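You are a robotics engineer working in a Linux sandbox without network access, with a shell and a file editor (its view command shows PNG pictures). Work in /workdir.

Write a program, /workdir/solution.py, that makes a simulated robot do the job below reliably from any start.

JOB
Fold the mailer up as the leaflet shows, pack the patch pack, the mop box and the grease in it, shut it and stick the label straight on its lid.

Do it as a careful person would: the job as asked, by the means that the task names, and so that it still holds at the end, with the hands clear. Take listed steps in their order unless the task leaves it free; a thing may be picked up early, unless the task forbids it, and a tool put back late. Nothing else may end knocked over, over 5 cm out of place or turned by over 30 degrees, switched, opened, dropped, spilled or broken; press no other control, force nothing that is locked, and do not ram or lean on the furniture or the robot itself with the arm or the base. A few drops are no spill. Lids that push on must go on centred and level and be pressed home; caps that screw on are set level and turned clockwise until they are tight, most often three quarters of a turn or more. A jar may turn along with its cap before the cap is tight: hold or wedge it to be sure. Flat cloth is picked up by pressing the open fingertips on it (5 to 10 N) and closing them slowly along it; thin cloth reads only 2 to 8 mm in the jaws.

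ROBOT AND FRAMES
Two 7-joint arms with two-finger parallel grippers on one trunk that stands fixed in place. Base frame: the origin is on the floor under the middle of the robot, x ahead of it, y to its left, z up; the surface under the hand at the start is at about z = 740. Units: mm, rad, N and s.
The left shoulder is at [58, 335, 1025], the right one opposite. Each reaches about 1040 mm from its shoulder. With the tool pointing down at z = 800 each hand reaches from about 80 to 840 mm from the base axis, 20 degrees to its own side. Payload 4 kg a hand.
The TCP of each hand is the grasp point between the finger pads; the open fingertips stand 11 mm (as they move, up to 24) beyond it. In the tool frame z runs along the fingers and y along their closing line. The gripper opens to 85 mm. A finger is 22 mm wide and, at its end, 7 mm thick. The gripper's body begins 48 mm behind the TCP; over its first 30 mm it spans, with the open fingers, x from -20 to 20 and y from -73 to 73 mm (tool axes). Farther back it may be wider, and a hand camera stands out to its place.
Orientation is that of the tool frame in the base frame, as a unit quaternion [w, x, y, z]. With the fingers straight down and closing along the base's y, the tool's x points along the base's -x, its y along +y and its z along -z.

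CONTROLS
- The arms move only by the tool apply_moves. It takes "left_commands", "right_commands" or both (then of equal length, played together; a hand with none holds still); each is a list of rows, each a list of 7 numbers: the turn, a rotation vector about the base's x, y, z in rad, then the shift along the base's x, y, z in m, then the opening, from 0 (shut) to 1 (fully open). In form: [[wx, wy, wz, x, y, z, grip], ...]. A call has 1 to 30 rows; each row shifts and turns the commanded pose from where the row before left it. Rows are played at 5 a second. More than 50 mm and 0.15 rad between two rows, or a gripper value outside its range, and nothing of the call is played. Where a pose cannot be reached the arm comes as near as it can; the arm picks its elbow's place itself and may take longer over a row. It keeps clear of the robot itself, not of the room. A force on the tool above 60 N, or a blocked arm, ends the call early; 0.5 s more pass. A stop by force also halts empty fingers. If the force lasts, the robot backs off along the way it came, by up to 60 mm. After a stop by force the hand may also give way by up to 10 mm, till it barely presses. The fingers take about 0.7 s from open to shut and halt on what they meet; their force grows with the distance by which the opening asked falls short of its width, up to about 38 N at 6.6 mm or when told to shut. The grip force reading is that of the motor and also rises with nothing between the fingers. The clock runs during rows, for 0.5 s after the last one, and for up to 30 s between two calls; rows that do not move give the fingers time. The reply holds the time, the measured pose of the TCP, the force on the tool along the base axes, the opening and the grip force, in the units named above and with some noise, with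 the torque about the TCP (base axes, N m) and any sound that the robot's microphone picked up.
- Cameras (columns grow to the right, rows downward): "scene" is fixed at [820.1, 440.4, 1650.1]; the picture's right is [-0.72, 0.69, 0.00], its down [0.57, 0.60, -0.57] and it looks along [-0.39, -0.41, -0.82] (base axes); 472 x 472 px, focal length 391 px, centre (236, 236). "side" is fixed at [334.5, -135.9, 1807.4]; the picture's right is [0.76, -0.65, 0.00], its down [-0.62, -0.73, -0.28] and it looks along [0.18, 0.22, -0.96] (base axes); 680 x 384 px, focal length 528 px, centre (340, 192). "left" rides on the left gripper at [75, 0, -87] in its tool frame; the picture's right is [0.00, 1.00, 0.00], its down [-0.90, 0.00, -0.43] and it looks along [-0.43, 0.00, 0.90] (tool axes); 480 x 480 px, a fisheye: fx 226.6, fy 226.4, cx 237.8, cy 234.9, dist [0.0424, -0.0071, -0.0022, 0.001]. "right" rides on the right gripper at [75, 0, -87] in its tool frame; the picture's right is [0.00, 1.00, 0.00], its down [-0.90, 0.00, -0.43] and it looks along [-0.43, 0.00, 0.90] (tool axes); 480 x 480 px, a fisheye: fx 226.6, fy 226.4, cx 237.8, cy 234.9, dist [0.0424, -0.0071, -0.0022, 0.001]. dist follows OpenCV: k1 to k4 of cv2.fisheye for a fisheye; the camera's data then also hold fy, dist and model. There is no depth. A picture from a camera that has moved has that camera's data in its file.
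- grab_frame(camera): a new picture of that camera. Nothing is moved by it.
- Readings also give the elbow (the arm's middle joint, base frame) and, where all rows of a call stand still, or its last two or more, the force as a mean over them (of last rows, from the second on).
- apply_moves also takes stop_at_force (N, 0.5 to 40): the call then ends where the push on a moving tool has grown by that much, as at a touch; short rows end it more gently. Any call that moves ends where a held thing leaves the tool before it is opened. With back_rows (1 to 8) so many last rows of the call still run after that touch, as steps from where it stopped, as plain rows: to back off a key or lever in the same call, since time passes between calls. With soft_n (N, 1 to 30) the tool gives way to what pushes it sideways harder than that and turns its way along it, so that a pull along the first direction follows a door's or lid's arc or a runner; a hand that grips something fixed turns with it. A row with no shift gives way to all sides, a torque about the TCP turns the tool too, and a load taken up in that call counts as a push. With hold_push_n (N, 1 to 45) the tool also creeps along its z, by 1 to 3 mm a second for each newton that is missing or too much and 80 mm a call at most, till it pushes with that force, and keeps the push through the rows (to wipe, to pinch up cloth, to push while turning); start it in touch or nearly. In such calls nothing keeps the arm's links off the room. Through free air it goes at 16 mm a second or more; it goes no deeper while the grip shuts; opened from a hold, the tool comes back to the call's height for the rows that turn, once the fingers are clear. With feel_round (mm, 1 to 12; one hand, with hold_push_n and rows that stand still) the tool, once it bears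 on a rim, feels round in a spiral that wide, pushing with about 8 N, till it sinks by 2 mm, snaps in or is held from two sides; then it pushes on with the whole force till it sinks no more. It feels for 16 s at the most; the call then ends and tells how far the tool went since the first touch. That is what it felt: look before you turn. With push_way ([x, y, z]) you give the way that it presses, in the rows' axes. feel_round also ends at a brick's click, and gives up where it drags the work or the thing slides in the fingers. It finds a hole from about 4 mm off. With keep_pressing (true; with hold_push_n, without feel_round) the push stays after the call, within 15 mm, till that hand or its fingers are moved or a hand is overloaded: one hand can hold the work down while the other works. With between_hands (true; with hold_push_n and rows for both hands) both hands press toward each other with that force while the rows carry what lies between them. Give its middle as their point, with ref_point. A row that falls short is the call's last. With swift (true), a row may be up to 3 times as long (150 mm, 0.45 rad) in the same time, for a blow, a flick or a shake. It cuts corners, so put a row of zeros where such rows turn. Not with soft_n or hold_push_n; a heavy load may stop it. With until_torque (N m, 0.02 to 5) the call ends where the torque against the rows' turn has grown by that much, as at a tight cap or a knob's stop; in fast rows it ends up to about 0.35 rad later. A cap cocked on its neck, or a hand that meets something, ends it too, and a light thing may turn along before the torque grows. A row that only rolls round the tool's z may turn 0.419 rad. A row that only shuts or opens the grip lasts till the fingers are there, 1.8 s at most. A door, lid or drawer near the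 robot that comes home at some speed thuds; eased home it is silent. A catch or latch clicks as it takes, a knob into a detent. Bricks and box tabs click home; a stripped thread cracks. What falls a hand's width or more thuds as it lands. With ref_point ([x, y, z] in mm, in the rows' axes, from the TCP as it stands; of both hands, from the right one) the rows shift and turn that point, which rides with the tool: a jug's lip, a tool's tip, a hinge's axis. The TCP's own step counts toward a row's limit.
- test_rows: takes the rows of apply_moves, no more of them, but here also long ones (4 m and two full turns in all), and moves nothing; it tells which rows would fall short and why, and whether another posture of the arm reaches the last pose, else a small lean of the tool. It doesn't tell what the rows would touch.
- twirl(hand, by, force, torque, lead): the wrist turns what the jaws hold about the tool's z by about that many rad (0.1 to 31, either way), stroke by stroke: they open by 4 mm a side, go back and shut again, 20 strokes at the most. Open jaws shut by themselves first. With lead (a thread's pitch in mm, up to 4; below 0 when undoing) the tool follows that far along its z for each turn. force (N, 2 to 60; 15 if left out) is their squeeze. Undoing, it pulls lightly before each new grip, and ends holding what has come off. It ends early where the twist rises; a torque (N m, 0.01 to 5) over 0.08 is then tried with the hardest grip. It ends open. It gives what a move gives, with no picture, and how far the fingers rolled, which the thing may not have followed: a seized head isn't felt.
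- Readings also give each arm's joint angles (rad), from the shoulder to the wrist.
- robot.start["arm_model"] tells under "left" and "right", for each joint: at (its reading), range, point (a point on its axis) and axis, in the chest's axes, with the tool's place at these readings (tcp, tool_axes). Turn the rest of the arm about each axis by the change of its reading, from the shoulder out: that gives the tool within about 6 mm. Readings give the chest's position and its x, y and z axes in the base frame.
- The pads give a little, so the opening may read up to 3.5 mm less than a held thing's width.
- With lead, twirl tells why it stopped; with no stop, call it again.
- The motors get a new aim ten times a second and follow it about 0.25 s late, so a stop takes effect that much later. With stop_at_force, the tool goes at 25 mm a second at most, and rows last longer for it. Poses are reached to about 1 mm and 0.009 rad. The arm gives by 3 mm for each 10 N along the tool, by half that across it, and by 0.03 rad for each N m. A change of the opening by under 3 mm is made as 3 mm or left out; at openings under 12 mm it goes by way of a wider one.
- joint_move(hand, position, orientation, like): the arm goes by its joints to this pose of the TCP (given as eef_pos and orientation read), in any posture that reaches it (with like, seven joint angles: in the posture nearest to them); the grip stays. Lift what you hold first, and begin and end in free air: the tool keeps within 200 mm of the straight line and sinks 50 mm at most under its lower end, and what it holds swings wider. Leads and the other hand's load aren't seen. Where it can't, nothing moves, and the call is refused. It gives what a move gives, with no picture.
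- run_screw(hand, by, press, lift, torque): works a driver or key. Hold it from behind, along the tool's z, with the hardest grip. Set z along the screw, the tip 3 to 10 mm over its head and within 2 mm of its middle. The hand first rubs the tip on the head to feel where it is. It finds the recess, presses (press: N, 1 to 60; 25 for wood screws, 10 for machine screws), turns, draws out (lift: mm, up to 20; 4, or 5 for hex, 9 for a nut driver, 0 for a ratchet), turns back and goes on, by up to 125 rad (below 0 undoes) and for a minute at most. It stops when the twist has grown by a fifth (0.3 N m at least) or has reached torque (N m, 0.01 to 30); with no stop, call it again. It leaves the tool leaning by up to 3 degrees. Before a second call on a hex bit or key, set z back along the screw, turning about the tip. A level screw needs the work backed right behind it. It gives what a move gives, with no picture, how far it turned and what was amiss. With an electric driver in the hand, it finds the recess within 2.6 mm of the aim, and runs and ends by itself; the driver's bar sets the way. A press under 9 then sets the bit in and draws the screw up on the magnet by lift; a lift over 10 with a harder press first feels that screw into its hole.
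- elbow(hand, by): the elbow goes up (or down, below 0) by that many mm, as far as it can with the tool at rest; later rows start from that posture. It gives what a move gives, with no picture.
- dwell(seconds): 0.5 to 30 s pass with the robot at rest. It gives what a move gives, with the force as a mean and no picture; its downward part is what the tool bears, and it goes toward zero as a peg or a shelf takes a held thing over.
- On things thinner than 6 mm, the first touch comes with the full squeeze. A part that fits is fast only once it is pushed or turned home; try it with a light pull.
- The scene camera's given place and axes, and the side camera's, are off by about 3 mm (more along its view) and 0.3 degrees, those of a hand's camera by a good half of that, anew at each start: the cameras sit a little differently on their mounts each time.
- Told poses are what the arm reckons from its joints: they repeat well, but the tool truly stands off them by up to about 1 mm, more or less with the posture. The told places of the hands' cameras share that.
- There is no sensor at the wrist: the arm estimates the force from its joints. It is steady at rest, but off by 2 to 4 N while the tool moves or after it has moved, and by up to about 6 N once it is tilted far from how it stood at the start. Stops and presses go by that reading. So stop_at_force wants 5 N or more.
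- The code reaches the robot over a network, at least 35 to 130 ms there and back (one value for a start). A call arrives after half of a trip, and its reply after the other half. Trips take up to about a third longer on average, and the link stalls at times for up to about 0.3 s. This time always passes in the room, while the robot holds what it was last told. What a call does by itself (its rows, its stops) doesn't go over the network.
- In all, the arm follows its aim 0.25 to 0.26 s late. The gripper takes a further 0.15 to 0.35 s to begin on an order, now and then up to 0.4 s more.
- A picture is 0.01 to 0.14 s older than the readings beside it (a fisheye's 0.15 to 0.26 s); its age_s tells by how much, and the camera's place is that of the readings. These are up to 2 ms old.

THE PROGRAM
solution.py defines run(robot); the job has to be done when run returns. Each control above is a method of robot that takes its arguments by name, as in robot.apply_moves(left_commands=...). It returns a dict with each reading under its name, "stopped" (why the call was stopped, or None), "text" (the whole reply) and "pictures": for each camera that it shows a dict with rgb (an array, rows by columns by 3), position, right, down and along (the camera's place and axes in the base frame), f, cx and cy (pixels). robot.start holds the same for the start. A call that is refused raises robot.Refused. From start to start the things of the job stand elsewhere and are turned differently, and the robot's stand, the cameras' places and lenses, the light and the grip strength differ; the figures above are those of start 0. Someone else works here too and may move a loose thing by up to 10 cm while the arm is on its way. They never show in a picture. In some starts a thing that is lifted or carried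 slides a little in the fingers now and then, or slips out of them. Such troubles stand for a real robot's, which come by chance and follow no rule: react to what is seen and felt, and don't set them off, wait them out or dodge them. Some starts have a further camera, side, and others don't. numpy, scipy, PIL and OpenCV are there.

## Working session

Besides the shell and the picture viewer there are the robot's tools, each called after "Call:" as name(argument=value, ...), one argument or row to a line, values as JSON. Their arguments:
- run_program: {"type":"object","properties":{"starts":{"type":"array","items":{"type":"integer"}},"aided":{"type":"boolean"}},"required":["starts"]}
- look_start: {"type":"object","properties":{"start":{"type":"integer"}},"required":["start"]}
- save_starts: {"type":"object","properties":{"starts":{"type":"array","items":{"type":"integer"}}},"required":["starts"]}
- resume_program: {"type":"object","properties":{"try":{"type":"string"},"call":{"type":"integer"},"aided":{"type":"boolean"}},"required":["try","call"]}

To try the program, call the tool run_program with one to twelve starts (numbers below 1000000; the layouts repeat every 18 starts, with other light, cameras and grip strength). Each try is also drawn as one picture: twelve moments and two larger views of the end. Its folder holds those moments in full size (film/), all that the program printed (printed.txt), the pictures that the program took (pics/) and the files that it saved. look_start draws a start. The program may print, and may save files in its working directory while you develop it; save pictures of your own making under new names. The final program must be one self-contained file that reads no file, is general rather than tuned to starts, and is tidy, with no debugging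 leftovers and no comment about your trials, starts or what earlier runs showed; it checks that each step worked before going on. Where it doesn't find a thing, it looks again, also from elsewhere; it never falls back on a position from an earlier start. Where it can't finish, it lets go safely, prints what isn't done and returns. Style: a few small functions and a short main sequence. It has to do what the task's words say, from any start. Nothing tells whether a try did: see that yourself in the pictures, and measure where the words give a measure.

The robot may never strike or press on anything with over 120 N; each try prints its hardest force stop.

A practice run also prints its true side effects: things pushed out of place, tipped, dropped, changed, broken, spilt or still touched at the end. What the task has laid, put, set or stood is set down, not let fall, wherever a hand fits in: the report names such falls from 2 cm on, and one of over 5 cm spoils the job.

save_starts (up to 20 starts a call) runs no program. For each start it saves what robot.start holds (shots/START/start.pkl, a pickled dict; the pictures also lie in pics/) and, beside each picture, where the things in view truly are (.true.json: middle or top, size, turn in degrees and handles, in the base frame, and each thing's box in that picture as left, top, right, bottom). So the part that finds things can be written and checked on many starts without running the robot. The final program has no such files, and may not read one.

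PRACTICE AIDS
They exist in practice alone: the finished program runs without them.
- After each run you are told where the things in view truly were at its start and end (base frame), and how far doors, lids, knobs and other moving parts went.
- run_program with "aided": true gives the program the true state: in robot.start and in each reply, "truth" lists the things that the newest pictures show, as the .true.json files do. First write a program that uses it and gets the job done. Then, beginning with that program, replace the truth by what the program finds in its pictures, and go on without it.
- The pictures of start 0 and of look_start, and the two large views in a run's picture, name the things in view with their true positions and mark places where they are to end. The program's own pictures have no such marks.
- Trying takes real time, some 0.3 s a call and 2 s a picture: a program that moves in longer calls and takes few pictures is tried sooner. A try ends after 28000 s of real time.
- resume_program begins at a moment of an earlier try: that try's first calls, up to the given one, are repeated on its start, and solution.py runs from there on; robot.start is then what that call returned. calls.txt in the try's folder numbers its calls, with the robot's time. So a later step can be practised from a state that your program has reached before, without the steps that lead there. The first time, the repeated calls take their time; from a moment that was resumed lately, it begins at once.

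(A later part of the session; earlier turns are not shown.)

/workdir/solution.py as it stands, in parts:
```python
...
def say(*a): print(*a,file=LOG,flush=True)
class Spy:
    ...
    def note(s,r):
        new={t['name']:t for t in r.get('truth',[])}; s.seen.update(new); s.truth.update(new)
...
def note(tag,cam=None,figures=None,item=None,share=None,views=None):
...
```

```bash
cd /workdir && cat src/f_shut.py src/g_label.py src/h_main.py src/dev.py
```

```text
# ---------------------------------------------------------------- shutting

def lid_frame(box, degrees):
    """A frame on the lid's hinge: w runs up the lid and v out of its back; 90 degrees is shut."""
    frame = Frame(*box.point([0, 57, 59.5]), box.yaw)
    frame.R = box.R @ turn(X, degrees)
    return frame


def fold_tuck(arms, box):
    """Takes the tuck flap by its left end and turns it down."""
    way = unit([-1, 0, 0.1])

    def grip(angle, gap, out=0):
        frame = lid_frame(box, -3 - angle / 13)
        frame.origin, frame.R = frame.point([0, 0, 109.7]), frame.R @ turn(X, angle)
        return frame.pose([-56, 0, 34] + out * way, axes(-way, -Z), gap)

    beside = box.pose([-170, 50, 225], axes(-way, Y), 56)
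    arms.move({"left": [beside, grip(0, 56, 80), grip(0, 56)]})
    arms.move({"left": [grip(0, 0)] * 3}, speed=100)
    note('tuck gripped', 'right')  #D
    arms.move({"left": [grip(angle, 0) for angle in sweep(0, 126)]})
    arms.wait(3)
    note('tuck over', 'right')  #D
    arms.move({"left": [grip(angle, 0) for angle in sweep(126, 70)] + [grip(70, 30)] * 3 + [grip(70, 30, 80)]})
    note('tuck rest', 'right')  #D
    arms.move({"left": aside(box, "left")})


def turn_tuck(bench):
    with holding(bench, "right", 545, bench.middle - 65):
        fold_tuck(bench.arms, bench.box)


def fold_wing(bench, hand):
    with holding(bench, OTHER[hand], 545, bench.middle - 65 * (hand == "left")):
        arms, box, s = bench.arms, bench.box, SIDE[hand]
        arms.move({OTHER[hand]: wall_grip(box, OTHER[hand], 0, 20), hand: box.pose([s * 215, 50, 180], inward(hand, 45))})
        fold_flap(arms, box, hand, np.array([s * 87, 61, 111]), 1, 38, 168)
        arms.move({hand: aside(box, hand)})


def hold_side(arms, box, hand):
    """Holds the tray down by the top of a side wall, clear of the lid's way."""
    s = SIDE[hand]
    spots = [box.pose([s * u, 0, height], lean(s * 24, 0, s * X), 45) for u, height in ((170, 130), (112, 85), (103.5, 65))]
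    arms.move({hand: [box.pose([s * 200, -30, 170], lean(s * 14, 0, Y), 45)] + spots})
    arms.press(hand, 30)


def shut_lid(arms, box, hand):
    """Brings the lid down with one finger while the other guides the tuck flap in behind the front wall."""
    s = SIDE[hand]

    def over(angle, gap=85, tilt=12, tuck=None, out=0):
        lid = lid_frame(Frame(0, 0, 0, 0), angle)
        rear = lid.point([s * 50, 1.4 + out, 67])
        if tuck:
            span = lid.point([s * 50, 0, 109.7] + turn(X, tuck) @ [0, 1.4, 36]) - rear
            gap, tilt = np.linalg.norm(span), np.degrees(np.arctan2(span[2], -span[1]))
        R = turn(X, -tilt) @ lean(s * 22, 0, s * X)
        return box.pose(rear + turn(X, -tilt) @ [0, -gap / 2, 2], R, gap)

    start = over(-6, out=10)
    arms.move({hand: [box.pose([s * 130, 0, 240], lean(s * 20, 0, Y), 85), start.shifted(90 * Z), start]})
    arms.move({hand: [over(angle) for angle in sweep(-6, 52)] + [over(52, tilt=20)]}, speed=120)
    note('lid 52', hand)  #D
    arms.move({hand: [over(52, tuck=angle) for angle in sweep(50, 120)]}, speed=60)
    note('narrowed', hand)  #D
    arms.move({hand: [over(angle, tuck=120) for angle in sweep(52, 70, 4)]}, speed=50)
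    note('lid 72', hand)  #D
    arms.move({hand: [over(73, 60, -12), over(74, 85, 0)]}, speed=60)
    note('opened', hand)  #D
    arms.move({hand: [over(angle, tilt=5) for angle in sweep(76, 88, 4)]}, speed=50)
    note('lid 88', hand)  #D
    arms.press(hand, 20)
    note('lid pressed', hand)  #D
    arms.release(hand, 60)
    note('lid free', hand)  #D


def shut(bench):
    hold_side(bench.arms, bench.box, "left")
    shut_lid(bench.arms, bench.box, "right")
    bench.arms.release("left", 60)


def is_shut(bench):
    """Whether the lid is seen to be down and felt to be level with the walls."""
    if not bench.locate({"lid": 90, "tuck": 90}):
        return False
    above, near, under = (bench.box.pose([40, -38, height], inward("right", 12)) for height in (170, 95, 50))
    bench.arms.move({"right": [above, near]})
    proud = bench.arms.touch("right", under)
    note(f'lid felt {proud:.1f}')  #D
    bench.arms.move({"right": above})
    return proud < 16


# ---------------------------------------------------------------- the label

LABEL_SPOT = np.array([27, 0, 58.6])


def planned_pinch(place):
    """Where on a label the fingertips go, how far the hand is turned on it and how far the label will sag."""
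    return dict(u=-24, v=-21, turn=np.clip(-65 - place.yaw, 0, 15), sag=5)


def label_grip(place, pinch, pitch, by=(0, 0, 0), gap=0.0):
    """The pose of the left hand at a corner of a label that lies in this frame."""
    return place.pose(np.add([pinch["u"], pinch["v"], 0], by), turn(Y, pitch) @ turn(Z, pinch["turn"]) @ axes(X, Y), gap)


def held_label(pose, pinch):
    """The outline of the label in a hand at this pose."""
    R = pose.R @ (turn(Z, pinch["turn"]) @ axes(X, Y)).T @ turn(Y, pinch["sag"])
    return [pose.tip + (rectangle(-45, 45, -30, 30) - [pinch["u"], pinch["v"], 0]) @ R.T]


def off_label(place, gap):
    """The left hand's pose on its way to and from the feeder."""
    return label_grip(Frame(*place.point([-110, -60, 70]), -90), planned_pinch(place), 20, gap=gap)


def turn_wrist(arms, over):
    """Turns the left wrist over for the work with the label, or back from there."""
    staging = off_label(Frame(540, -120, 900, -90), 24)
    if over:
        arms.swing("left", staging, like=[0.0, 0.8, 0.0, 1.7, 1.8, -1.3, -2.4])
    else:
        arms.move({"left": staging})
        arms.go_home("right", upright=True)
        with suppress(Trouble):
            arms.go_home("left", upright=True)
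        arms.go_home("left")


def reach_label(bench):
    """Brings the open left hand beside the label while the right hand watches it from above."""
    arms = bench.arms
    for _ in range(4):
        arms.go_home(*HANDS, upright=True)
        place = bench.label = bench.seek("label", find_label, bench.z, arms.look(*HANDS))
        arms.move({"right": Pose(place.point([10, 35, 110]), DOWN, 85)})
        turn_wrist(arms, True)
        arms.move({"left": [off_label(place, 24), label_grip(place, planned_pinch(place), 20, (-50, -10, 15), 24)]})
        bench.label, share = fit_label(arms.look("right"), place)
        note('beside label', item=('label', bench.label), share=share)  #D
        if share > 0.6 and np.linalg.norm(bench.label.origin - place.origin) < 10:
            return
        arms.move({"left": off_label(place, 24)})
        turn_wrist(arms, False)
    raise Trouble("the label does not stay where it is")


def peel_label(bench):
    """Pinches the label's free edge and draws it off the feeder."""
    reach_label(bench)
    arms, place, pinch = bench.arms, bench.label, planned_pinch(bench.label)
    arms.move({"left": [label_grip(place, pinch, 20, (-back * np.array([*polar(pinch["turn"]), 0]) + 2 * Z), 24) for back in (38, 0)]}, speed=50)
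    arms.grip("left", 0)
    note('pinched', 'right', item=('label', place))  #D
    arms.move({"left": [label_grip(place, pinch, 20, by) for by in ((0, -3, 8), (0, -8, 18), (0, -18, 28), (0, -34, 34))]}, speed=25)
    note('peeled', 'right', item=('label', place))  #D
    arms.move({"left": off_label(place, 0)}, speed=80)


def peeled(bench):
    """Whether the feeder is seen to be empty."""
    view, = bench.arms.look("right")
    if view.sample(view.tint("white"), bench.label.point(rectangle(-35, 35, 10, 24))[None]).mean() < -0.5:
        return True
    turn_wrist(bench.arms, False)
    return False


def watch_lid(arms, place):
    """The right camera's view of the place on the lid."""
    arms.move({"right": place.pose([110, 0, 70], lean(12, 0, -X), 36)})
    return arms.look("right")


def dab(arms, place, u, gap):
    """Presses the label onto the lid with the tips of the right hand."""
    arms.move({"right": [against(place, [u, 0, height], Z, lean(12, 0, -X), gap) for height in (14, 4)]}, speed=100)
    arms.press("right", 10)


def lay_label(bench):
    """Sets the label's free end on the lid, lowers the rest after it and holds it there while the left hand slips out."""
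    arms, place = bench.arms, Frame(*bench.box.point(LABEL_SPOT), bench.box.yaw)

    def lower(pinch, slope, height=0):
        cos, sin = polar(slope)
        return label_grip(place, pinch, 36, (45 - pinch["u"]) * np.array([1 - cos, 0, sin]) + height * Z)

    pinch = planned_pinch(bench.label)
    arms.move({"left": [lower(pinch, 42, 50), lower(pinch, 42, 18)]}, speed=120)
    arms.move({"right": place.pose([200, 0, 130], lean(12, 0, Y), 36)})
    match = Match(watch_lid(arms, place), "paper", partial(held_label, arms.measured("left")))
    pinch, share = match.fit(pinch, dict(u=4, v=4, turn=6, sag=4))
    note(f'in hand {pinch}', item=('label', place), share=share)  #D
    if share < 0.8:
        raise Trouble("the label is not in the hand")
    arms.move({"left": lower(pinch, 42, 18)}, speed=40)
    arms.move({"left": [lower(pinch, slope) for slope in sweep(42, 11)]}, speed=25)
    note('lowered', 'right', item=('label', place))  #D
    arms.move({"right": place.pose([50, 0, 25], lean(12, 0, -X), 30)})
    dab(arms, place, 30, 30)
    arms.grip("left", 8)
    arms.move({"left": arms.aim["left"].shifted(place.R @ [-36, 0, 6])}, speed=25)
    arms.move({"left": [arms.aim["left"].shifted(place.R @ by) for by in ([-60, 0, 20], [-100, 0, 130])]})
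    arms.release("right", 14)
    note('free', 'right', item=('label', place))  #D
    for u, gap in [(u, 0) for u in (11, -11, -32)] + [(u, 38) for u in (-32, -11, 11, 32)] + [(32, 0)]:
        dab(arms, place, u, gap)
        arms.release("right", 14)
    arms.move({"right": place.pose([200, 0, 130], lean(12, 0, Y))})
    turn_wrist(arms, False)


def labelled(bench):
    """Whether the label is seen to lie straight on the shut lid."""
    bench.locate()
    place = Frame(*bench.box.point(LABEL_SPOT), bench.box.yaw)
    bench.arms.move({"right": place.pose([200, 0, 130], lean(12, 0, Y), 36)})
    match = Match(watch_lid(bench.arms, place), "paper", lambda figures: [frame_of(figures).point(rectangle(-45, 45, -30, 30))])
    figures, share = match.fit(figures_of(place), dict(x=4, y=4, yaw=4))
    note('labelled', item=('label', frame_of(figures)), share=share)  #D
    bench.arms.go_home("right")
    return share > 0.8 and abs(figures["yaw"] - place.yaw) < 5 and abs(bench.mailer["lid"] - 90) < 8


# ---------------------------------------------------------------- the job

def in_the_way(bench):
    needed = needed_room(bench)
    return [name for name, place in bench.items.items() if needed[paint([footprint(name, place)], 0)].any()]


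def arrange(bench):
    """Takes one step toward a clear table with the blank in its place."""
    blocking = in_the_way(bench)
    if blocking:
        park(bench, blocking[0], needed_room(bench))
    else:
        slide_blank(bench)


def arranged(bench):
    bench.arms.go_home(*HANDS, upright=True)
    views = bench.arms.look(*HANDS)
    bench.mailer = bench.seek("blank", find_blank, bench.z, views)
    bench.items = {name: bench.seek(name, partial(find_item, name=name), bench.z, views) for name in SIZES}
    note('arranged?', figures=bench.mailer)  #D
    return not in_the_way(bench) and np.abs(bench.goal.local(bench.box.point([[0, 0, 0], [0, 150, 0]])) - [[0, 0, 0], [0, 150, 0]]).max() < 8


def seen(angles, implied=()):
    """A check that creases stand at about these angles, which brings the implied ones with it."""
    return lambda bench: bench.locate(angles, implied)


def rolled(bench, hand):
    """Whether a side wall is seen to stand and its tabs were heard to click home."""
    squared = {"front": 88, "back": 89, f"{hand} front ear": 90, f"{hand} back ear": 90}
    return bench.locate({f"{hand} outer": 90, f"{hand} top": 93, f"{hand} inner": 86}, squared) and hand in bench.locked


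def steps_of_job():
    """Each step's name, what is done for it, how it is checked and how often it may be tried."""
    yield "lay the blank ready", arrange, arranged, 10
    yield "raise the front wall", raise_front, seen({"floor": 19, "front": 80, "back": 19}), 2
    yield "raise the back wall", raise_back, seen({"back": 83}, {"floor": 0, "front": 80, "left wing": 10}), 2
    for hand in ("right", "left"):
        yield f"fold the {hand} ears in", partial(fold_ears, hand=hand), seen({f"{hand} front ear": 88, f"{hand} back ear": 85}), 2
    for hand in ("left", "right"):
        yield f"roll the {hand} wall", partial(fold_side, hand=hand), partial(rolled, hand=hand), 3
    for name in SLOTS:
        yield f"pack the {name}", partial(pack, name=name), partial(packed, name=name), 5
    yield "fold the tuck flap", turn_tuck, seen({"tuck": 66}, {"left wing": 0}), 3
    for hand in ("left", "right"):
        yield f"fold the {hand} wing", partial(fold_wing, hand=hand), seen({f"{hand} wing": 92}), 3
    yield "shut the lid", shut, is_shut, 2
    yield "peel the label off", peel_label, peeled, 3
    yield "stick the label on", lay_label, labelled, 1


def see_through(bench, action, worked, tries):
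    """Does a step until it is seen to have worked."""
    for _ in range(tries):
        try:
            action(bench)
        except Trouble as trouble:
            print("Interrupted:", trouble)
            say("Interrupted:", trouble)  #D
            bench.arms.let_go()
        if worked(bench):
            return
    raise Trouble("it was not seen to work")


def run(robot):
    arms, steps = Arms(robot), list(steps_of_job())
    try:
        bench = Bench(arms)
        while steps:
            see_through(bench, *steps[0][1:])
            steps.pop(0)
        print("The mailer is folded, packed, shut and labelled.")
    except Trouble as trouble:
        print(f"Stopped: {trouble}. Not done: {', '.join(name for name, *_ in steps)}.")
        with suppress(Trouble):
            arms.let_go()

# ---- development aids
import pickle, os
np.set_printoptions(precision=1,suppress=True,linewidth=200)
SHORT={'front':('mailer front wall','F'),'back':('mailer back wall','B'),'lid':('mailer lid','lid'),'tuck':('mailer tuck flap','tuck')}
for s,c in(('left','l'),('right','r')):
    for m,n,k in(('front ear','front ear','FE'),('back ear','back ear','BE'),('outer','outer wall','O'),('top','wall top','T'),('inner','inner wall','I'),('wing','lid wing','W')): SHORT[f'{s} {m}']=(f'mailer {s} {n}',c+k)
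LOG=open('notes.txt','w'); DEV={}; LOCS=[]
def say(*a): print(*a,file=LOG,flush=True)
class Spy:
    def __init__(s,robot,n0=0): s._r=robot; s.n=n0; s.start=robot.start; s.Refused=robot.Refused; s.truth={}; s.seen={}; s.note(robot.start); s.log=[]
    def note(s,r):
        new={t['name']:t for t in r.get('truth',[])}; s.seen.update(new); s.truth.update(new)
    def __getattr__(s,name):
        f=getattr(s._r,name)
        def call(**kw):
            r=f(**kw); s.n+=1
            if name not in('grab_frame','dwell'): s.seen={}
            else: s.note(r)
            if 'left_eef_pos' in r or name=='grab_frame': s.log.append((s.n,name,{k:v for k,v in r.items() if k not in('pictures','text')}))
            for line in r['text'].split('\n'):
                if not re.match(r'(time|left_|right_|chest |taken|(left|right) joints allow|stops so far)',line) and name!='test_rows': say(f'   [{s.n}] '+line.replace('the force on the tool changed by as much as was asked; the commanded pose now lies on the row\'s line, as far along as the tool got','touch')[:170])
            return r
        return call
def V(v,n=1): return '('+','.join(f'{x:.{n}f}' for x in v)+')'
def note(tag,cam=None,figures=None,item=None,share=None,views=None):
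    if 'A' not in DEV: return
    A=DEV['A']; S=A.robot; B=DEV.get('B'); M=frame_of(figures) if figures else B.box if B else None
    if cam and DEV.get('pics')==1 and not S.seen: S.dwell(seconds=0.5)
    if cam and DEV.get('pics')==2:
        for c in cam.split(): S.grab_frame(camera=c)
    t=S.seen; m=t.get('mailer'); s=f'[{S.n}] {tag}: '+(f'q{share:.2f} ' if share is not None else '')
    if item:
        n,p=item; s+=f'{n} {V(p.origin[:2],0)} {p.yaw:.0f} '
        if n in t: s+=f"true{V(p.local(t[n]['centre']))} {(t[n]['yaw']-p.yaw+90)%180-90:.0f} t{t[n]['tilt']}"
    else:
        if figures: s+=f"{V(M.origin[:2],0)} {M.yaw:.1f} "+' '.join(f"{SHORT[n][1] if n in SHORT else n}={figures[n]:.0f}" for n in PANELS if abs(figures.get(n,0))>.5)+' || '
        if m and M: s+=f"M{V(M.local(m['centre']))} {(m['yaw']-M.yaw+180)%360-180:.0f} t{m['tilt']} | "
        s+=' '.join(f"{k}={t[n]['now']:.0f}" for n,k in SHORT.values() if n in t and abs(t[n]['now'])>1.5)
    if figures and views: LOCS.append(dict(tag=tag,n=S.n,pics=[v.picture for v in views[0]],shift=A.camera_shift,prior=views[1],angles=views[2],implied=views[3],truth=dict(S.truth),seen=list(t))); pickle.dump(LOCS,open('locs.pkl','wb'))
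    if not figures and M:
        for h in HANDS:
            p=A.measured(h); d=p.tip-A.aim[h].tip
            if p.tip[2]<970: s+=f" |{h[0]} {V(M.local(p.tip),0)} d{V(d@M.R,0)} f{V(A.force(h)@M.R,0)} g{A.reading[h+'_opening']}"
    say(s)
def run(robot):
    S=Spy(robot)
    try: main(S)
    finally: pickle.dump(S.log,open('log.pkl','wb'))
def job(S,first=0,last=99,state=None,pics=False):
    import base64,zlib
    A=DEV['A']=Arms(S); DEV['pics']=pics
    if state:
        d=pickle.loads(zlib.decompress(base64.b64decode(state))); S.n=d['n']; B=Bench.__new__(Bench); B.arms=A; B.locked=set(); d['mailer'].update(dict(floor=0,front=80) if first>2 and abs(d['mailer'].get('floor',0))>.5 else {})
        F=lambda f:Frame(*f); B.z,B.mailer,B.room=d['z'],d['mailer'],d['room']; B.middle=d['goal'][1]; B.label,B.goal=F(d['label']),F(d['goal']); B.items={n:F(f) for n,f in d['items'].items()}
        A.camera_shift=d['shift']; A.aim={h:Pose(*p) for h,p in d['aim'].items()}
    else: B=Bench(A); say('z',round(B.z,1),'goal',V(B.goal.origin,0),'label',V(B.label.origin,0),round(B.label.yaw))
    DEV['B']=B; f=lambda F:(*F.origin,F.yaw); states={}
    try:
        for i,(name,*step) in enumerate(steps_of_job()):
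            if first<=i<=last+1:
                states[i]=dict(n=S.n,z=B.z,mailer=dict(B.mailer),room=B.room,label=f(B.label),goal=f(B.goal),items={n:f(p) for n,p in B.items.items()},shift=A.camera_shift,aim={h:(p.tip,p.R,p.gap) for h,p in A.aim.items()})
                pickle.dump(states,open('states.pkl','wb'))
            if first<=i<=last:
                say(f"=== {i} {name} from call {S.n} t={A.reading['time']:.0f}"); step[0](B) if ONCE else see_through(B,*step)
        print('ALL DONE')
    except (Trouble,S.Refused) as e: print('FAILED',i,name,e); say('FAILED',e)
```

```bash
cd /workdir && cat > final.sh <<'E'
#!/bin/bash
cd /workdir
{ cat src/header.txt; cat src/[a-z]_*.py | grep -v '  #D$'; } > solution.py
python3 -m py_compile solution.py
grep -n 'note(\|say(\|truth\|open(' solution.py
python3 -m pyflakes solution.py 2>/dev/null
wc solution.py
E
chmod +x final.sh
cat > src/header.txt <<'E'
"""Folds a roll-end mailer, packs three items in it, shuts it and sticks a label on its lid.

Things are found by matching their shapes to the pictures of the hands' cameras. Lengths are in mm and
angles in degrees. The mailer is folded with its front wall toward the robot; one hand holds it while the
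other folds. Every step is checked, and tried again where it has not worked.
"""
E
./final.sh; awk 'length>130' solution.py | wc -l; awk 'length>140' solution.py | wc -l; ls start0 start0/pics
```

```text
 1396  8127 64977 solution.py
14
4
start0:
pics

start0/pics:
000_left.json
000_left.png
000_right.json
000_right.png
000_scene.json
000_scene.png
000_side.json
000_side.png
```

Call:
run_program(
  starts=[54,55,56,57,58,59],
)

```text
start 54: the program ran to its end; ended at 955 s after 459 calls; force stops 0; side effects: none; picture: runs/061_start54/film.png
truly, at the start (base frame, mm): mailer middle [537.0, 48.0, 741.0], turned -53.0 degrees; patch pack middle [417.0, 319.0, 749.0], turned 112.0 degrees; mailer inside top [540.0, 50.0, 743.0], turned -53.0 degrees; mop box middle [633.0, 348.0, 748.0], turned 144.0 degrees; grease middle [414.0, -311.0, 750.0], turned -138.0 degrees; label middle [647.0, -322.0, 816.0], turned -62.0 degrees; label feeder middle [694.0, -297.0, 777.0], turned -62.0 degrees; mailer right front ear middle [542.0, -98.0, 741.0], turned to -0.0 degrees (shut 90.0, open 0.0); mailer right inner wall middle [653.0, -105.0, 741.0], turned to 0.0 degrees (shut 90.0, open 0.0); mailer right wall top middle [633.0, -79.0, 741.0], turned to 0.0 degrees (shut 90.0, open 0.0); mailer right outer wall middle [614.0, -54.0, 741.0], turned to -0.0 degrees (shut 90.0, open 0.0); mailer left inner wall middle [421.0, 201.0, 741.0], turned to 0.0 degrees (shut 90.0, open 0.0); mailer left back ear middle [532.0, 194.0, 741.0], turned to 0.0 degrees (shut 90.0, open 0.0); mailer left wall top middle [440.0, 175.0, 741.0], turned to 0.0 degrees (shut 90.0, open 0.0); mailer front wall middle [469.0, -3.0, 741.0], turned to 0.0 degrees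 (shut 90.0, open 0.0); mailer left outer wall middle [460.0, 150.0, 741.0], turned to -0.0 degrees (shut 90.0, open 0.0)
truly, at the end (base frame, mm): mailer middle [545.0, 60.0, 741.0], turned -90.0 degrees; patch pack middle [544.0, 112.0, 752.0], turned -3.0 degrees; mailer inside top [549.0, 60.0, 743.0], turned -90.0 degrees; mop box middle [546.0, 3.0, 751.0], turned 1.0 degrees; grease middle [547.0, 54.0, 753.0], turned 0.0 degrees; label middle [545.0, 35.0, 799.0], turned -91.0 degrees; mailer left wall top middle [546.0, 156.0, 799.0], turned to 91.6 degrees (shut 90.0, open 0.0); mailer left front ear middle [514.0, 156.0, 769.0], turned to 89.5 degrees (shut 90.0, open 0.0); mailer left lid wing middle [546.0, 147.0, 776.0], turned to 90.8 degrees (shut 90.0, open 0.0); mailer left outer wall middle [546.0, 159.0, 771.0], turned to 89.5 degrees (shut 90.0, open 0.0); mailer left inner wall middle [545.0, 152.0, 771.0], turned to 87.7 degrees (shut 90.0, open 0.0); mailer left back ear middle [577.0, 155.0, 769.0], turned to 89.5 degrees (shut 90.0, open 0.0); mailer lid middle [546.0, 60.0, 797.0], turned to 91.4 degrees (shut 90.0, open 0.0); mailer right wall top middle [544.0, -35.0, 799.0], turned to 91.8 degrees (shut 90.0, open 0.0); mailer front wall middle [488.0, 61.0, 770.0], turned to 89.3 degrees (shut 90.0, open 0.0); mailer tuck flap middle [491.0, 61.0, 769.0], turned to 88.1 degrees (shut 90.0, open 0.0)
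truly, parts that move: mailer right front ear turns from 90 (shut) to 0 (open) degrees: -0 at the start, -3 to 152.6 on the way, 89.5 at the end; mailer right inner wall turns from 90 (shut) to 0 (open) degrees: 0 at the start, 0 to 110.2 on the way, 87.4 at the end; mailer right wall top turns from 90 (shut) to 0 (open) degrees: 0 at the start, -0.4 to 99.6 on the way, 91.8 at the end; mailer right outer wall turns from 90 (shut) to 0 (open) degrees: -0 at the start, -0 to 90.5 on the way, 89.5 at the end; mailer left inner wall turns from 90 (shut) to 0 (open) degrees: 0 at the start, 0 to 110.8 on the way, 87.7 at the end; mailer left back ear turns from 90 (shut) to 0 (open) degrees: 0 at the start, -27.8 to 150.4 on the way, 89.5 at the end; mailer left wall top turns from 90 (shut) to 0 (open) degrees: 0 at the start, 0 to 96.5 on the way, 91.6 at the end; mailer front wall turns from 90 (shut) to 0 (open) degrees: 0 at the start, -0.1 to 136 on the way, 89.3 at the end
The mailer is folded, packed, shut and labelled.

start 55: the program ran to its end; ended at 972 s after 471 calls; force stops 0; side effects: none; picture: runs/061_start55/film.png
truly, at the start (base frame, mm): mailer middle [436.0, -46.0, 741.0], turned -106.0 degrees; patch pack middle [397.0, 239.0, 749.0], turned -7.0 degrees; mailer inside top [440.0, -47.0, 743.0], turned -106.0 degrees; mop box middle [505.0, 311.0, 748.0], turned -136.0 degrees; grease middle [664.0, -246.0, 750.0], turned -162.0 degrees; label middle [569.0, -370.0, 816.0], turned -105.0 degrees; mailer left inner wall middle [489.0, 138.0, 741.0], turned to 0.0 degrees (shut 90.0, open 0.0); mailer left wall top middle [480.0, 108.0, 741.0], turned to 0.0 degrees (shut 90.0, open 0.0); mailer right back ear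 middle [485.0, -184.0, 741.0], turned to 0.0 degrees (shut 90.0, open 0.0); mailer right inner wall middle [384.0, -230.0, 741.0], turned to 0.0 degrees (shut 90.0, open 0.0); mailer left outer wall middle [471.0, 77.0, 741.0], turned to -0.0 degrees (shut 90.0, open 0.0); mailer right wall top middle [393.0, -200.0, 741.0], turned to 0.0 degrees (shut 90.0, open 0.0); mailer right outer wall middle [402.0, -169.0, 741.0], turned to -0.0 degrees (shut 90.0, open 0.0); label feeder middle [620.0, -383.0, 777.0], turned -105.0 degrees; mailer right lid wing middle [571.0, -197.0, 741.0], turned to 0.0 degrees (shut 90.0, open 0.0); mailer left back ear middle [550.0, 46.0, 741.0], turned to 0.0 degrees (shut 90.0, open 0.0)
truly, at the end (base frame, mm): mailer middle [545.0, 5.0, 741.0], turned -90.0 degrees; patch pack middle [550.0, 58.0, 752.0], turned 179.0 degrees; mailer inside top [549.0, 5.0, 743.0], turned -90.0 degrees; mop box middle [546.0, -53.0, 751.0], turned -180.0 degrees; grease middle [548.0, 0.0, 753.0], turned 0.0 degrees; label middle [547.0, -21.0, 799.0], turned -92.0 degrees; mailer left wall top middle [544.0, 100.0, 800.0], turned to 88.1 degrees (shut 90.0, open 0.0); mailer right wall top middle [545.0, -90.0, 799.0], turned to 92.2 degrees (shut 90.0, open 0.0); mailer left front ear middle [513.0, 100.0, 769.0], turned to 89.5 degrees (shut 90.0, open 0.0); mailer left outer wall middle [544.0, 103.0, 771.0], turned to 89.5 degrees (shut 90.0, open 0.0); mailer left lid wing middle [545.0, 91.0, 776.0], turned to 91.3 degrees (shut 90.0, open 0.0); mailer left inner wall middle [545.0, 96.0, 771.0], turned to 91.2 degrees (shut 90.0, open 0.0); mailer right front ear middle [513.0, -90.0, 769.0], turned to 89.5 degrees (shut 90.0, open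 0.0); mailer right outer wall middle [545.0, -94.0, 771.0], turned to 89.5 degrees (shut 90.0, open 0.0); mailer right lid wing middle [546.0, -82.0, 776.0], turned to 90.3 degrees (shut 90.0, open 0.0); mailer right inner wall middle [545.0, -86.0, 771.0], turned to 87.0 degrees (shut 90.0, open 0.0)
truly, parts that move: mailer left inner wall turns from 90 (shut) to 0 (open) degrees: 0 at the start, 0 to 111 on the way, 91.2 at the end; mailer left wall top turns from 90 (shut) to 0 (open) degrees: 0 at the start, 0 to 90.6 on the way, 88.1 at the end; mailer right back ear turns from 90 (shut) to 0 (open) degrees: 0 at the start, -22.6 to 133.1 on the way, 89.5 at the end; mailer right inner wall turns from 90 (shut) to 0 (open) degrees: 0 at the start, 0 to 99.5 on the way, 87 at the end; mailer left outer wall turns from 90 (shut) to 0 (open) degrees: -0 at the start, -0 to 90.5 on the way, 89.5 at the end; mailer right wall top turns from 90 (shut) to 0 (open) degrees: 0 at the start, -0.4 to 99.5 on the way, 92.2 at the end; mailer right outer wall turns from 90 (shut) to 0 (open) degrees: -0 at the start, -1.5 to 90.4 on the way, 89.5 at the end; mailer right lid wing turns from 90 (shut) to 0 (open) degrees: 0 at the start, 0 to 158.6 on the way, 90.3 at the end
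The mailer is folded, packed, shut and labelled.

start 56: the program ran to its end; ended at 944 s after 439 calls; force stops 0; side effects: none; picture: runs/061_start56/film.png
truly, at the start (base frame, mm): mailer middle [513.0, 12.0, 741.0], turned -86.0 degrees; patch pack middle [447.0, 342.0, 749.0], turned -74.0 degrees; mailer inside top [517.0, 12.0, 743.0], turned -86.0 degrees; mop box middle [642.0, 299.0, 748.0], turned 56.0 degrees; grease middle [442.0, -358.0, 750.0], turned 132.0 degrees; label middle [603.0, -298.0, 816.0], turned -112.0 degrees; mailer right inner wall middle [525.0, -180.0, 741.0], turned to 0.0 degrees (shut 90.0, open 0.0); mailer right wall top middle [523.0, -148.0, 741.0], turned to 0.0 degrees (shut 90.0, open 0.0); mailer left inner wall middle [501.0, 203.0, 742.0], turned to -0.0 degrees (shut 90.0, open 0.0); mailer left wall top middle [503.0, 171.0, 742.0], turned to -0.0 degrees (shut 90.0, open 0.0); mailer right outer wall middle [521.0, -116.0, 741.0], turned to -0.0 degrees (shut 90.0, open 0.0); mailer left outer wall middle [505.0, 139.0, 741.0], turned to 0.0 degrees (shut 90.0, open 0.0); mailer right front ear middle [436.0, -113.0, 741.0], turned to -0.0 degrees (shut 90.0, open 0.0); label feeder middle [653.0, -318.0, 777.0], turned -112.0 degrees; mailer left front ear middle [421.0, 126.0, 741.0], turned to -0.0 degrees (shut 90.0, open 0.0); mailer right back ear middle [604.0, -103.0, 741.0], turned to 0.0 degrees (shut 90.0, open 0.0)
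truly, at the end (base frame, mm): mailer middle [543.0, 56.0, 741.0], turned -91.0 degrees; patch pack middle [547.0, 107.0, 752.0], turned 177.0 degrees; mailer inside top [547.0, 56.0, 743.0], turned -91.0 degrees; mop box middle [548.0, -1.0, 751.0], turned -175.0 degrees; grease middle [545.0, 50.0, 753.0], turned 179.0 degrees; label middle [545.0, 31.0, 799.0], turned -90.0 degrees; mailer left wall top middle [545.0, 151.0, 800.0], turned to 88.5 degrees (shut 90.0, open 0.0); mailer left front ear middle [513.0, 151.0, 769.0], turned to 89.5 degrees (shut 90.0, open 0.0); mailer left lid wing middle [545.0, 142.0, 776.0], turned to 91.3 degrees (shut 90.0, open 0.0); mailer left outer wall middle [545.0, 154.0, 771.0], turned to 89.5 degrees (shut 90.0, open 0.0); mailer left inner wall middle [545.0, 147.0, 771.0], turned to 90.8 degrees (shut 90.0, open 0.0); mailer left back ear middle [576.0, 150.0, 769.0], turned to 89.5 degrees (shut 90.0, open 0.0); mailer lid middle [544.0, 56.0, 797.0], turned to 91.5 degrees (shut 90.0, open 0.0); label feeder middle [653.0, -318.0, 777.0], turned -112.0 degrees; mailer right wall top middle [542.0, -40.0, 799.0], turned to 92.3 degrees (shut 90.0, open 0.0); mailer front wall middle [487.0, 56.0, 770.0], turned to 89.4 degrees (shut 90.0, open 0.0)
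truly, parts that move: mailer right inner wall turns from 90 (shut) to 0 (open) degrees: 0 at the start, 0 to 108.6 on the way, 87 at the end; mailer right wall top turns from 90 (shut) to 0 (open) degrees: 0 at the start, -0.4 to 98.7 on the way, 92.3 at the end; mailer left inner wall turns from 90 (shut) to 0 (open) degrees: -0 at the start, -0.1 to 110.6 on the way, 90.8 at the end; mailer left wall top turns from 90 (shut) to 0 (open) degrees: -0 at the start, -0 to 91.6 on the way, 88.5 at the end; mailer right outer wall turns from 90 (shut) to 0 (open) degrees: -0 at the start, -0 to 90.4 on the way, 89.5 at the end; mailer left outer wall turns from 90 (shut) to 0 (open) degrees: 0 at the start, 0 to 90.4 on the way, 89.5 at the end; mailer right front ear turns from 90 (shut) to 0 (open) degrees: -0 at the start, -1 to 155.3 on the way, 89.5 at the end; mailer left front ear turns from 90 (shut) to 0 (open) degrees: -0 at the start, -1 to 151.7 on the way, 89.5 at the end
The mailer is folded, packed, shut and labelled.

start 57: the program ran to its end; ended at 1007 s after 498 calls; force stops 1, the hardest at 60 N; side effects: none; picture: runs/061_start57/film.png
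truly, at the start (base frame, mm): mailer middle [700.0, 21.0, 741.0], turned 108.0 degrees; patch pack middle [473.0, 372.0, 749.0], turned 90.0 degrees; mailer inside top [696.0, 20.0, 743.0], turned 108.0 degrees; mop box middle [494.0, 198.0, 748.0], turned 158.0 degrees; grease middle [508.0, -207.0, 750.0], turned 6.0 degrees; label middle [618.0, -292.0, 816.0], turned -97.0 degrees; mailer left lid wing middle [571.0, -134.0, 741.0], turned to 0.0 degrees (shut 90.0, open 0.0); label feeder middle [671.0, -298.0, 777.0], turned -97.0 degrees; mailer tuck flap middle [462.0, -55.0, 741.0], turned to -0.0 degrees (shut 90.0, open 0.0); mailer left back ear middle [656.0, -118.0, 741.0], turned to 0.0 degrees (shut 90.0, open 0.0); mailer lid middle [539.0, -30.0, 741.0], turned to -0.0 degrees (shut 90.0, open 0.0); mailer back wall middle [618.0, -5.0, 741.0], turned to -0.0 degrees (shut 90.0, open 0.0); mailer left wall top middle [749.0, -131.0, 741.0], turned to 0.0 degrees (shut 90.0, open 0.0); mailer left outer wall middle [739.0, -100.0, 741.0], turned to -0.0 degrees (shut 90.0, open 0.0); mailer left inner wall middle [759.0, -161.0, 741.0], turned to 0.0 degrees (shut 90.0, open 0.0); mailer right lid wing middle [505.0, 72.0, 741.0], turned to 0.0 degrees (shut 90.0, open 0.0)
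truly, at the end (base frame, mm): mailer middle [543.0, 54.0, 741.0], turned -90.0 degrees; patch pack middle [546.0, 105.0, 752.0], turned -3.0 degrees; mailer inside top [547.0, 54.0, 743.0], turned -90.0 degrees; mop box middle [543.0, -3.0, 751.0], turned -1.0 degrees; grease middle [548.0, 48.0, 753.0], turned 180.0 degrees; label middle [545.0, 27.0, 799.0], turned -92.0 degrees; mailer left wall top middle [543.0, 149.0, 799.0], turned to 90.7 degrees (shut 90.0, open 0.0); mailer left front ear middle [511.0, 149.0, 769.0], turned to 89.5 degrees (shut 90.0, open 0.0); mailer left lid wing middle [544.0, 141.0, 776.0], turned to 89.2 degrees (shut 90.0, open 0.0); mailer left outer wall middle [543.0, 152.0, 771.0], turned to 89.5 degrees (shut 90.0, open 0.0); mailer left inner wall middle [543.0, 145.0, 771.0], turned to 88.6 degrees (shut 90.0, open 0.0); mailer left back ear middle [574.0, 149.0, 769.0], turned to 89.5 degrees (shut 90.0, open 0.0); mailer lid middle [543.0, 54.0, 797.0], turned to 91.5 degrees (shut 90.0, open 0.0); mailer right wall top middle [542.0, -42.0, 799.0], turned to 91.5 degrees (shut 90.0, open 0.0); label feeder middle [671.0, -298.0, 777.0], turned -97.0 degrees; mailer front wall middle [486.0, 54.0, 770.0], turned to 89.4 degrees (shut 90.0, open 0.0)
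truly, parts that move: mailer left lid wing turns from 90 (shut) to 0 (open) degrees: 0 at the start, -11.7 to 157.2 on the way, 89.2 at the end; mailer tuck flap turns from 90 (shut) to 0 (open) degrees: -0 at the start, -0 to 122.8 on the way, 88 at the end; mailer left back ear turns from 90 (shut) to 0 (open) degrees: 0 at the start, -28.1 to 147.9 on the way, 89.5 at the end; mailer lid turns from 90 (shut) to 0 (open) degrees: -0 at the start, -5.4 to 91.5 on the way, 91.5 at the end; mailer back wall turns from 90 (shut) to 0 (open) degrees: -0 at the start, -0 to 148.3 on the way, 90.9 at the end; mailer left wall top turns from 90 (shut) to 0 (open) degrees: 0 at the start, 0 to 92.6 on the way, 90.7 at the end; mailer left outer wall turns from 90 (shut) to 0 (open) degrees: -0 at the start, -0 to 90.5 on the way, 89.5 at the end; mailer left inner wall turns from 90 (shut) to 0 (open) degrees: 0 at the start, 0 to 110.2 on the way, 88.6 at the end
Interrupted: stopped in row 15 (right hand): the force on the tool passed its limit at 60 N (the readings are from after the stop); the commanded pose is now the measured one
The mailer is folded, packed, shut and labelled.

start 58: the program ran to its end; ended at 916 s after 443 calls; force stops 0; side effects: none; picture: runs/061_start58/film.png
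truly, at the start (base frame, mm): mailer middle [433.0, 39.0, 741.0], turned -113.0 degrees; patch pack middle [564.0, 335.0, 749.0], turned -40.0 degrees; mailer inside top [437.0, 38.0, 743.0], turned -113.0 degrees; mop box middle [450.0, 368.0, 748.0], turned 4.0 degrees; grease middle [465.0, -180.0, 750.0], turned -40.0 degrees; label middle [463.0, -292.0, 816.0], turned -123.0 degrees; mailer left inner wall middle [509.0, 215.0, 741.0], turned to 0.0 degrees (shut 90.0, open 0.0); mailer left wall top middle [496.0, 186.0, 741.0], turned to 0.0 degrees (shut 90.0, open 0.0); mailer right lid wing middle [546.0, -127.0, 741.0], turned to 0.0 degrees (shut 90.0, open 0.0); mailer left outer wall middle [483.0, 157.0, 741.0], turned to -0.0 degrees (shut 90.0, open 0.0); mailer left front ear middle [403.0, 183.0, 741.0], turned to -0.0 degrees (shut 90.0, open 0.0); label feeder middle [507.0, -321.0, 777.0], turned -123.0 degrees; mailer right back ear middle [463.0, -104.0, 741.0], turned to 0.0 degrees (shut 90.0, open 0.0); mailer left back ear middle [558.0, 116.0, 741.0], turned to 0.0 degrees (shut 90.0, open 0.0); mailer lid middle [589.0, -28.0, 741.0], turned to -0.0 degrees (shut 90.0, open 0.0); mailer right wall top middle [370.0, -107.0, 741.0], turned to 0.0 degrees (shut 90.0, open 0.0)
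truly, at the end (base frame, mm): mailer middle [545.0, 53.0, 741.0], turned -90.0 degrees; patch pack middle [544.0, 107.0, 752.0], turned 178.0 degrees; mailer inside top [549.0, 53.0, 743.0], turned -90.0 degrees; mop box middle [546.0, -3.0, 751.0], turned -179.0 degrees; grease middle [548.0, 51.0, 753.0], turned -180.0 degrees; label middle [544.0, 28.0, 799.0], turned -90.0 degrees; mailer left wall top middle [546.0, 148.0, 799.0], turned to 91.8 degrees (shut 90.0, open 0.0); label feeder middle [507.0, -321.0, 777.0], turned -123.0 degrees; mailer left front ear middle [514.0, 148.0, 769.0], turned to 89.5 degrees (shut 90.0, open 0.0); mailer left lid wing middle [546.0, 140.0, 776.0], turned to 90.4 degrees (shut 90.0, open 0.0); mailer left outer wall middle [546.0, 152.0, 771.0], turned to 89.5 degrees (shut 90.0, open 0.0); mailer left inner wall middle [546.0, 145.0, 771.0], turned to 87.4 degrees (shut 90.0, open 0.0); mailer left back ear middle [577.0, 148.0, 769.0], turned to 89.5 degrees (shut 90.0, open 0.0); mailer lid middle [546.0, 53.0, 797.0], turned to 91.5 degrees (shut 90.0, open 0.0); mailer right wall top middle [545.0, -42.0, 799.0], turned to 92.3 degrees (shut 90.0, open 0.0); mailer front wall middle [488.0, 53.0, 770.0], turned to 89.4 degrees (shut 90.0, open 0.0)
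truly, parts that move: mailer left inner wall turns from 90 (shut) to 0 (open) degrees: 0 at the start, 0 to 110 on the way, 87.4 at the end; mailer left wall top turns from 90 (shut) to 0 (open) degrees: 0 at the start, 0 to 98.4 on the way, 91.8 at the end; mailer right lid wing turns from 90 (shut) to 0 (open) degrees: 0 at the start, 0 to 159.5 on the way, 90.7 at the end; mailer left outer wall turns from 90 (shut) to 0 (open) degrees: -0 at the start, -0 to 90.4 on the way, 89.5 at the end; mailer left front ear turns from 90 (shut) to 0 (open) degrees: -0 at the start, -1 to 151.8 on the way, 89.5 at the end; mailer right back ear turns from 90 (shut) to 0 (open) degrees: 0 at the start, -27.8 to 149.5 on the way, 89.5 at the end; mailer left back ear turns from 90 (shut) to 0 (open) degrees: 0 at the start, -27.8 to 150.2 on the way, 89.5 at the end; mailer lid turns from 90 (shut) to 0 (open) degrees: -0 at the start, -6.5 to 91.5 on the way, 91.5 at the end
The mailer is folded, packed, shut and labelled.

start 59: the program ran to its end; ended at 1453 s after 653 calls; force stops 0; side effects: none; picture: runs/061_start59/film.png
truly, at the start (base frame, mm): mailer middle [472.0, 7.0, 741.0], turned -90.0 degrees; patch pack middle [482.0, 299.0, 749.0], turned -138.0 degrees; mailer inside top [476.0, 7.0, 743.0], turned -90.0 degrees; mop box middle [617.0, 242.0, 748.0], turned 76.0 degrees; grease middle [625.0, -383.0, 750.0], turned -116.0 degrees; label middle [710.0, -419.0, 816.0], turned -76.0 degrees; mailer right inner wall middle [470.0, -184.0, 741.0], turned to 0.0 degrees (shut 90.0, open 0.0); mailer right wall top middle [471.0, -152.0, 741.0], turned to 0.0 degrees (shut 90.0, open 0.0); mailer right outer wall middle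 [471.0, -120.0, 741.0], turned to -0.0 degrees (shut 90.0, open 0.0); mailer right back ear middle [555.0, -113.0, 741.0], turned to 0.0 degrees (shut 90.0, open 0.0); mailer right front ear middle [387.0, -112.0, 741.0], turned to -0.0 degrees (shut 90.0, open 0.0); mailer left wall top middle [473.0, 167.0, 741.0], turned to 0.0 degrees (shut 90.0, open 0.0); mailer left outer wall middle [473.0, 135.0, 741.0], turned to -0.0 degrees (shut 90.0, open 0.0); mailer left front ear middle [388.0, 128.0, 741.0], turned to -0.0 degrees (shut 90.0, open 0.0); mailer left inner wall middle [473.0, 199.0, 741.0], turned to 0.0 degrees (shut 90.0, open 0.0); mailer right lid wing middle [641.0, -102.0, 741.0], turned to 0.0 degrees (shut 90.0, open 0.0)
truly, at the end (base frame, mm): mailer middle [544.0, 0.0, 741.0], turned -90.0 degrees; patch pack middle [545.0, 54.0, 752.0], turned 178.0 degrees; mop box middle [548.0, -54.0, 751.0], turned -177.0 degrees; label middle [544.0, -26.0, 799.0], turned -90.0 degrees; mailer right wall top middle [543.0, -95.0, 799.0], turned to 92.1 degrees (shut 90.0, open 0.0); mailer left wall top middle [545.0, 96.0, 799.0], turned to 91.5 degrees (shut 90.0, open 0.0); mailer right front ear middle [512.0, -94.0, 769.0], turned to 89.5 degrees (shut 90.0, open 0.0); mailer right outer wall middle [543.0, -98.0, 771.0], turned to 89.5 degrees (shut 90.0, open 0.0); mailer left front ear middle [513.0, 96.0, 769.0], turned to 89.5 degrees (shut 90.0, open 0.0); mailer left outer wall middle [545.0, 99.0, 771.0], turned to 89.5 degrees (shut 90.0, open 0.0); mailer right lid wing middle [544.0, -86.0, 776.0], turned to 90.6 degrees (shut 90.0, open 0.0); mailer right inner wall middle [544.0, -91.0, 771.0], turned to 87.2 degrees (shut 90.0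, open 0.0); mailer left lid wing middle [545.0, 87.0, 776.0], turned to 90.4 degrees (shut 90.0, open 0.0); mailer left inner wall middle [545.0, 92.0, 771.0], turned to 87.8 degrees (shut 90.0, open 0.0); mailer left back ear middle [576.0, 95.0, 769.0], turned to 89.5 degrees (shut 90.0, open 0.0); pitted paddle middle [515.0, 425.0, 778.0], turned -90.0 degrees
truly, parts that move: mailer right inner wall turns from 90 (shut) to 0 (open) degrees: 0 at the start, 0 to 109.6 on the way, 87.2 at the end; mailer right wall top turns from 90 (shut) to 0 (open) degrees: 0 at the start, -0.4 to 99.6 on the way, 92.1 at the end; mailer right outer wall turns from 90 (shut) to 0 (open) degrees: -0 at the start, -0 to 90.5 on the way, 89.5 at the end; mailer right back ear turns from 90 (shut) to 0 (open) degrees: 0 at the start, -24.8 to 147.6 on the way, 89.5 at the end; mailer right front ear turns from 90 (shut) to 0 (open) degrees: -0 at the start, -2.3 to 154.9 on the way, 89.5 at the end; mailer left wall top turns from 90 (shut) to 0 (open) degrees: 0 at the start, -0.1 to 93.5 on the way, 91.5 at the end; mailer left outer wall turns from 90 (shut) to 0 (open) degrees: -0 at the start, -0 to 90.5 on the way, 89.5 at the end; mailer left front ear turns from 90 (shut) to 0 (open) degrees: -0 at the start, -2.3 to 151.7 on the way, 89.5 at the end
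Interrupted: stopped in row 7 (left hand): the held thing left the tool; the commanded pose is now the measured one
Interrupted: the mop box does not stay where it is
The mailer is folded, packed, shut and labelled.
```

View /workdir/runs/061_start59/film.png

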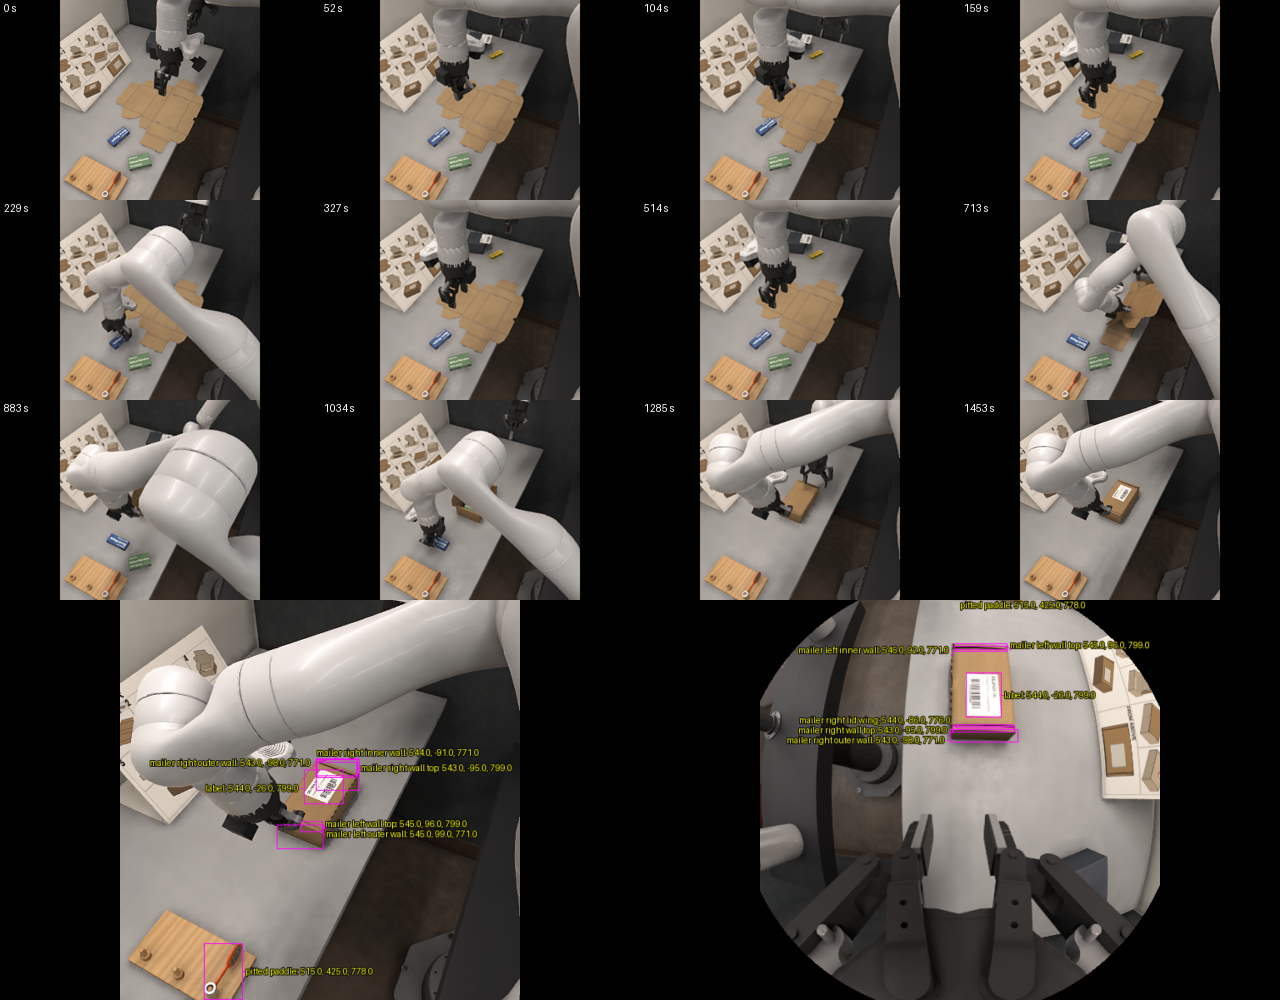

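```bash
cd /workdir; ls runs/061_start59 runs/061_start59/film | head -40; cat runs/061_start59/printed.txt; sed -n 1,140p runs/061_start59/calls.txt | cut -c1-150 | awk 'NR%1==0' | head -20; grep -n "stop" runs/061_start57/calls.txt | head
```

```text
runs/061_start59:
calls.txt
film
film.png
pics
printed.txt
solution.py

runs/061_start59/film:
00_0s.png
01_52s.png
02_104s.png
03_159s.png
04_229s.png
05_327s.png
06_514s.png
07_713s.png
08_883s.png
09_1034s.png
10_1285s.png
11_1453s.png
Interrupted: stopped in row 7 (left hand): the held thing left the tool; the commanded pose is now the measured one
Interrupted: the mop box does not stay where it is
The mailer is folded, packed, shut and labelled.
1 4.0 s joint_move
2 9.0 s joint_move
3 10.1 s dwell
4 10.2 s grab_frame
5 10.4 s grab_frame
6 18.1 s joint_move
7 25.8 s joint_move
8 26.9 s dwell
9 27.0 s grab_frame
10 27.2 s grab_frame
11 30.8 s apply_moves
12 33.1 s apply_moves
13 34.3 s apply_moves
14 44.6 s joint_move
15 52.0 s joint_move
16 53.2 s apply_moves
17 54.9 s apply_moves
18 56.0 s dwell
19 56.1 s grab_frame
20 57.5 s apply_moves
```

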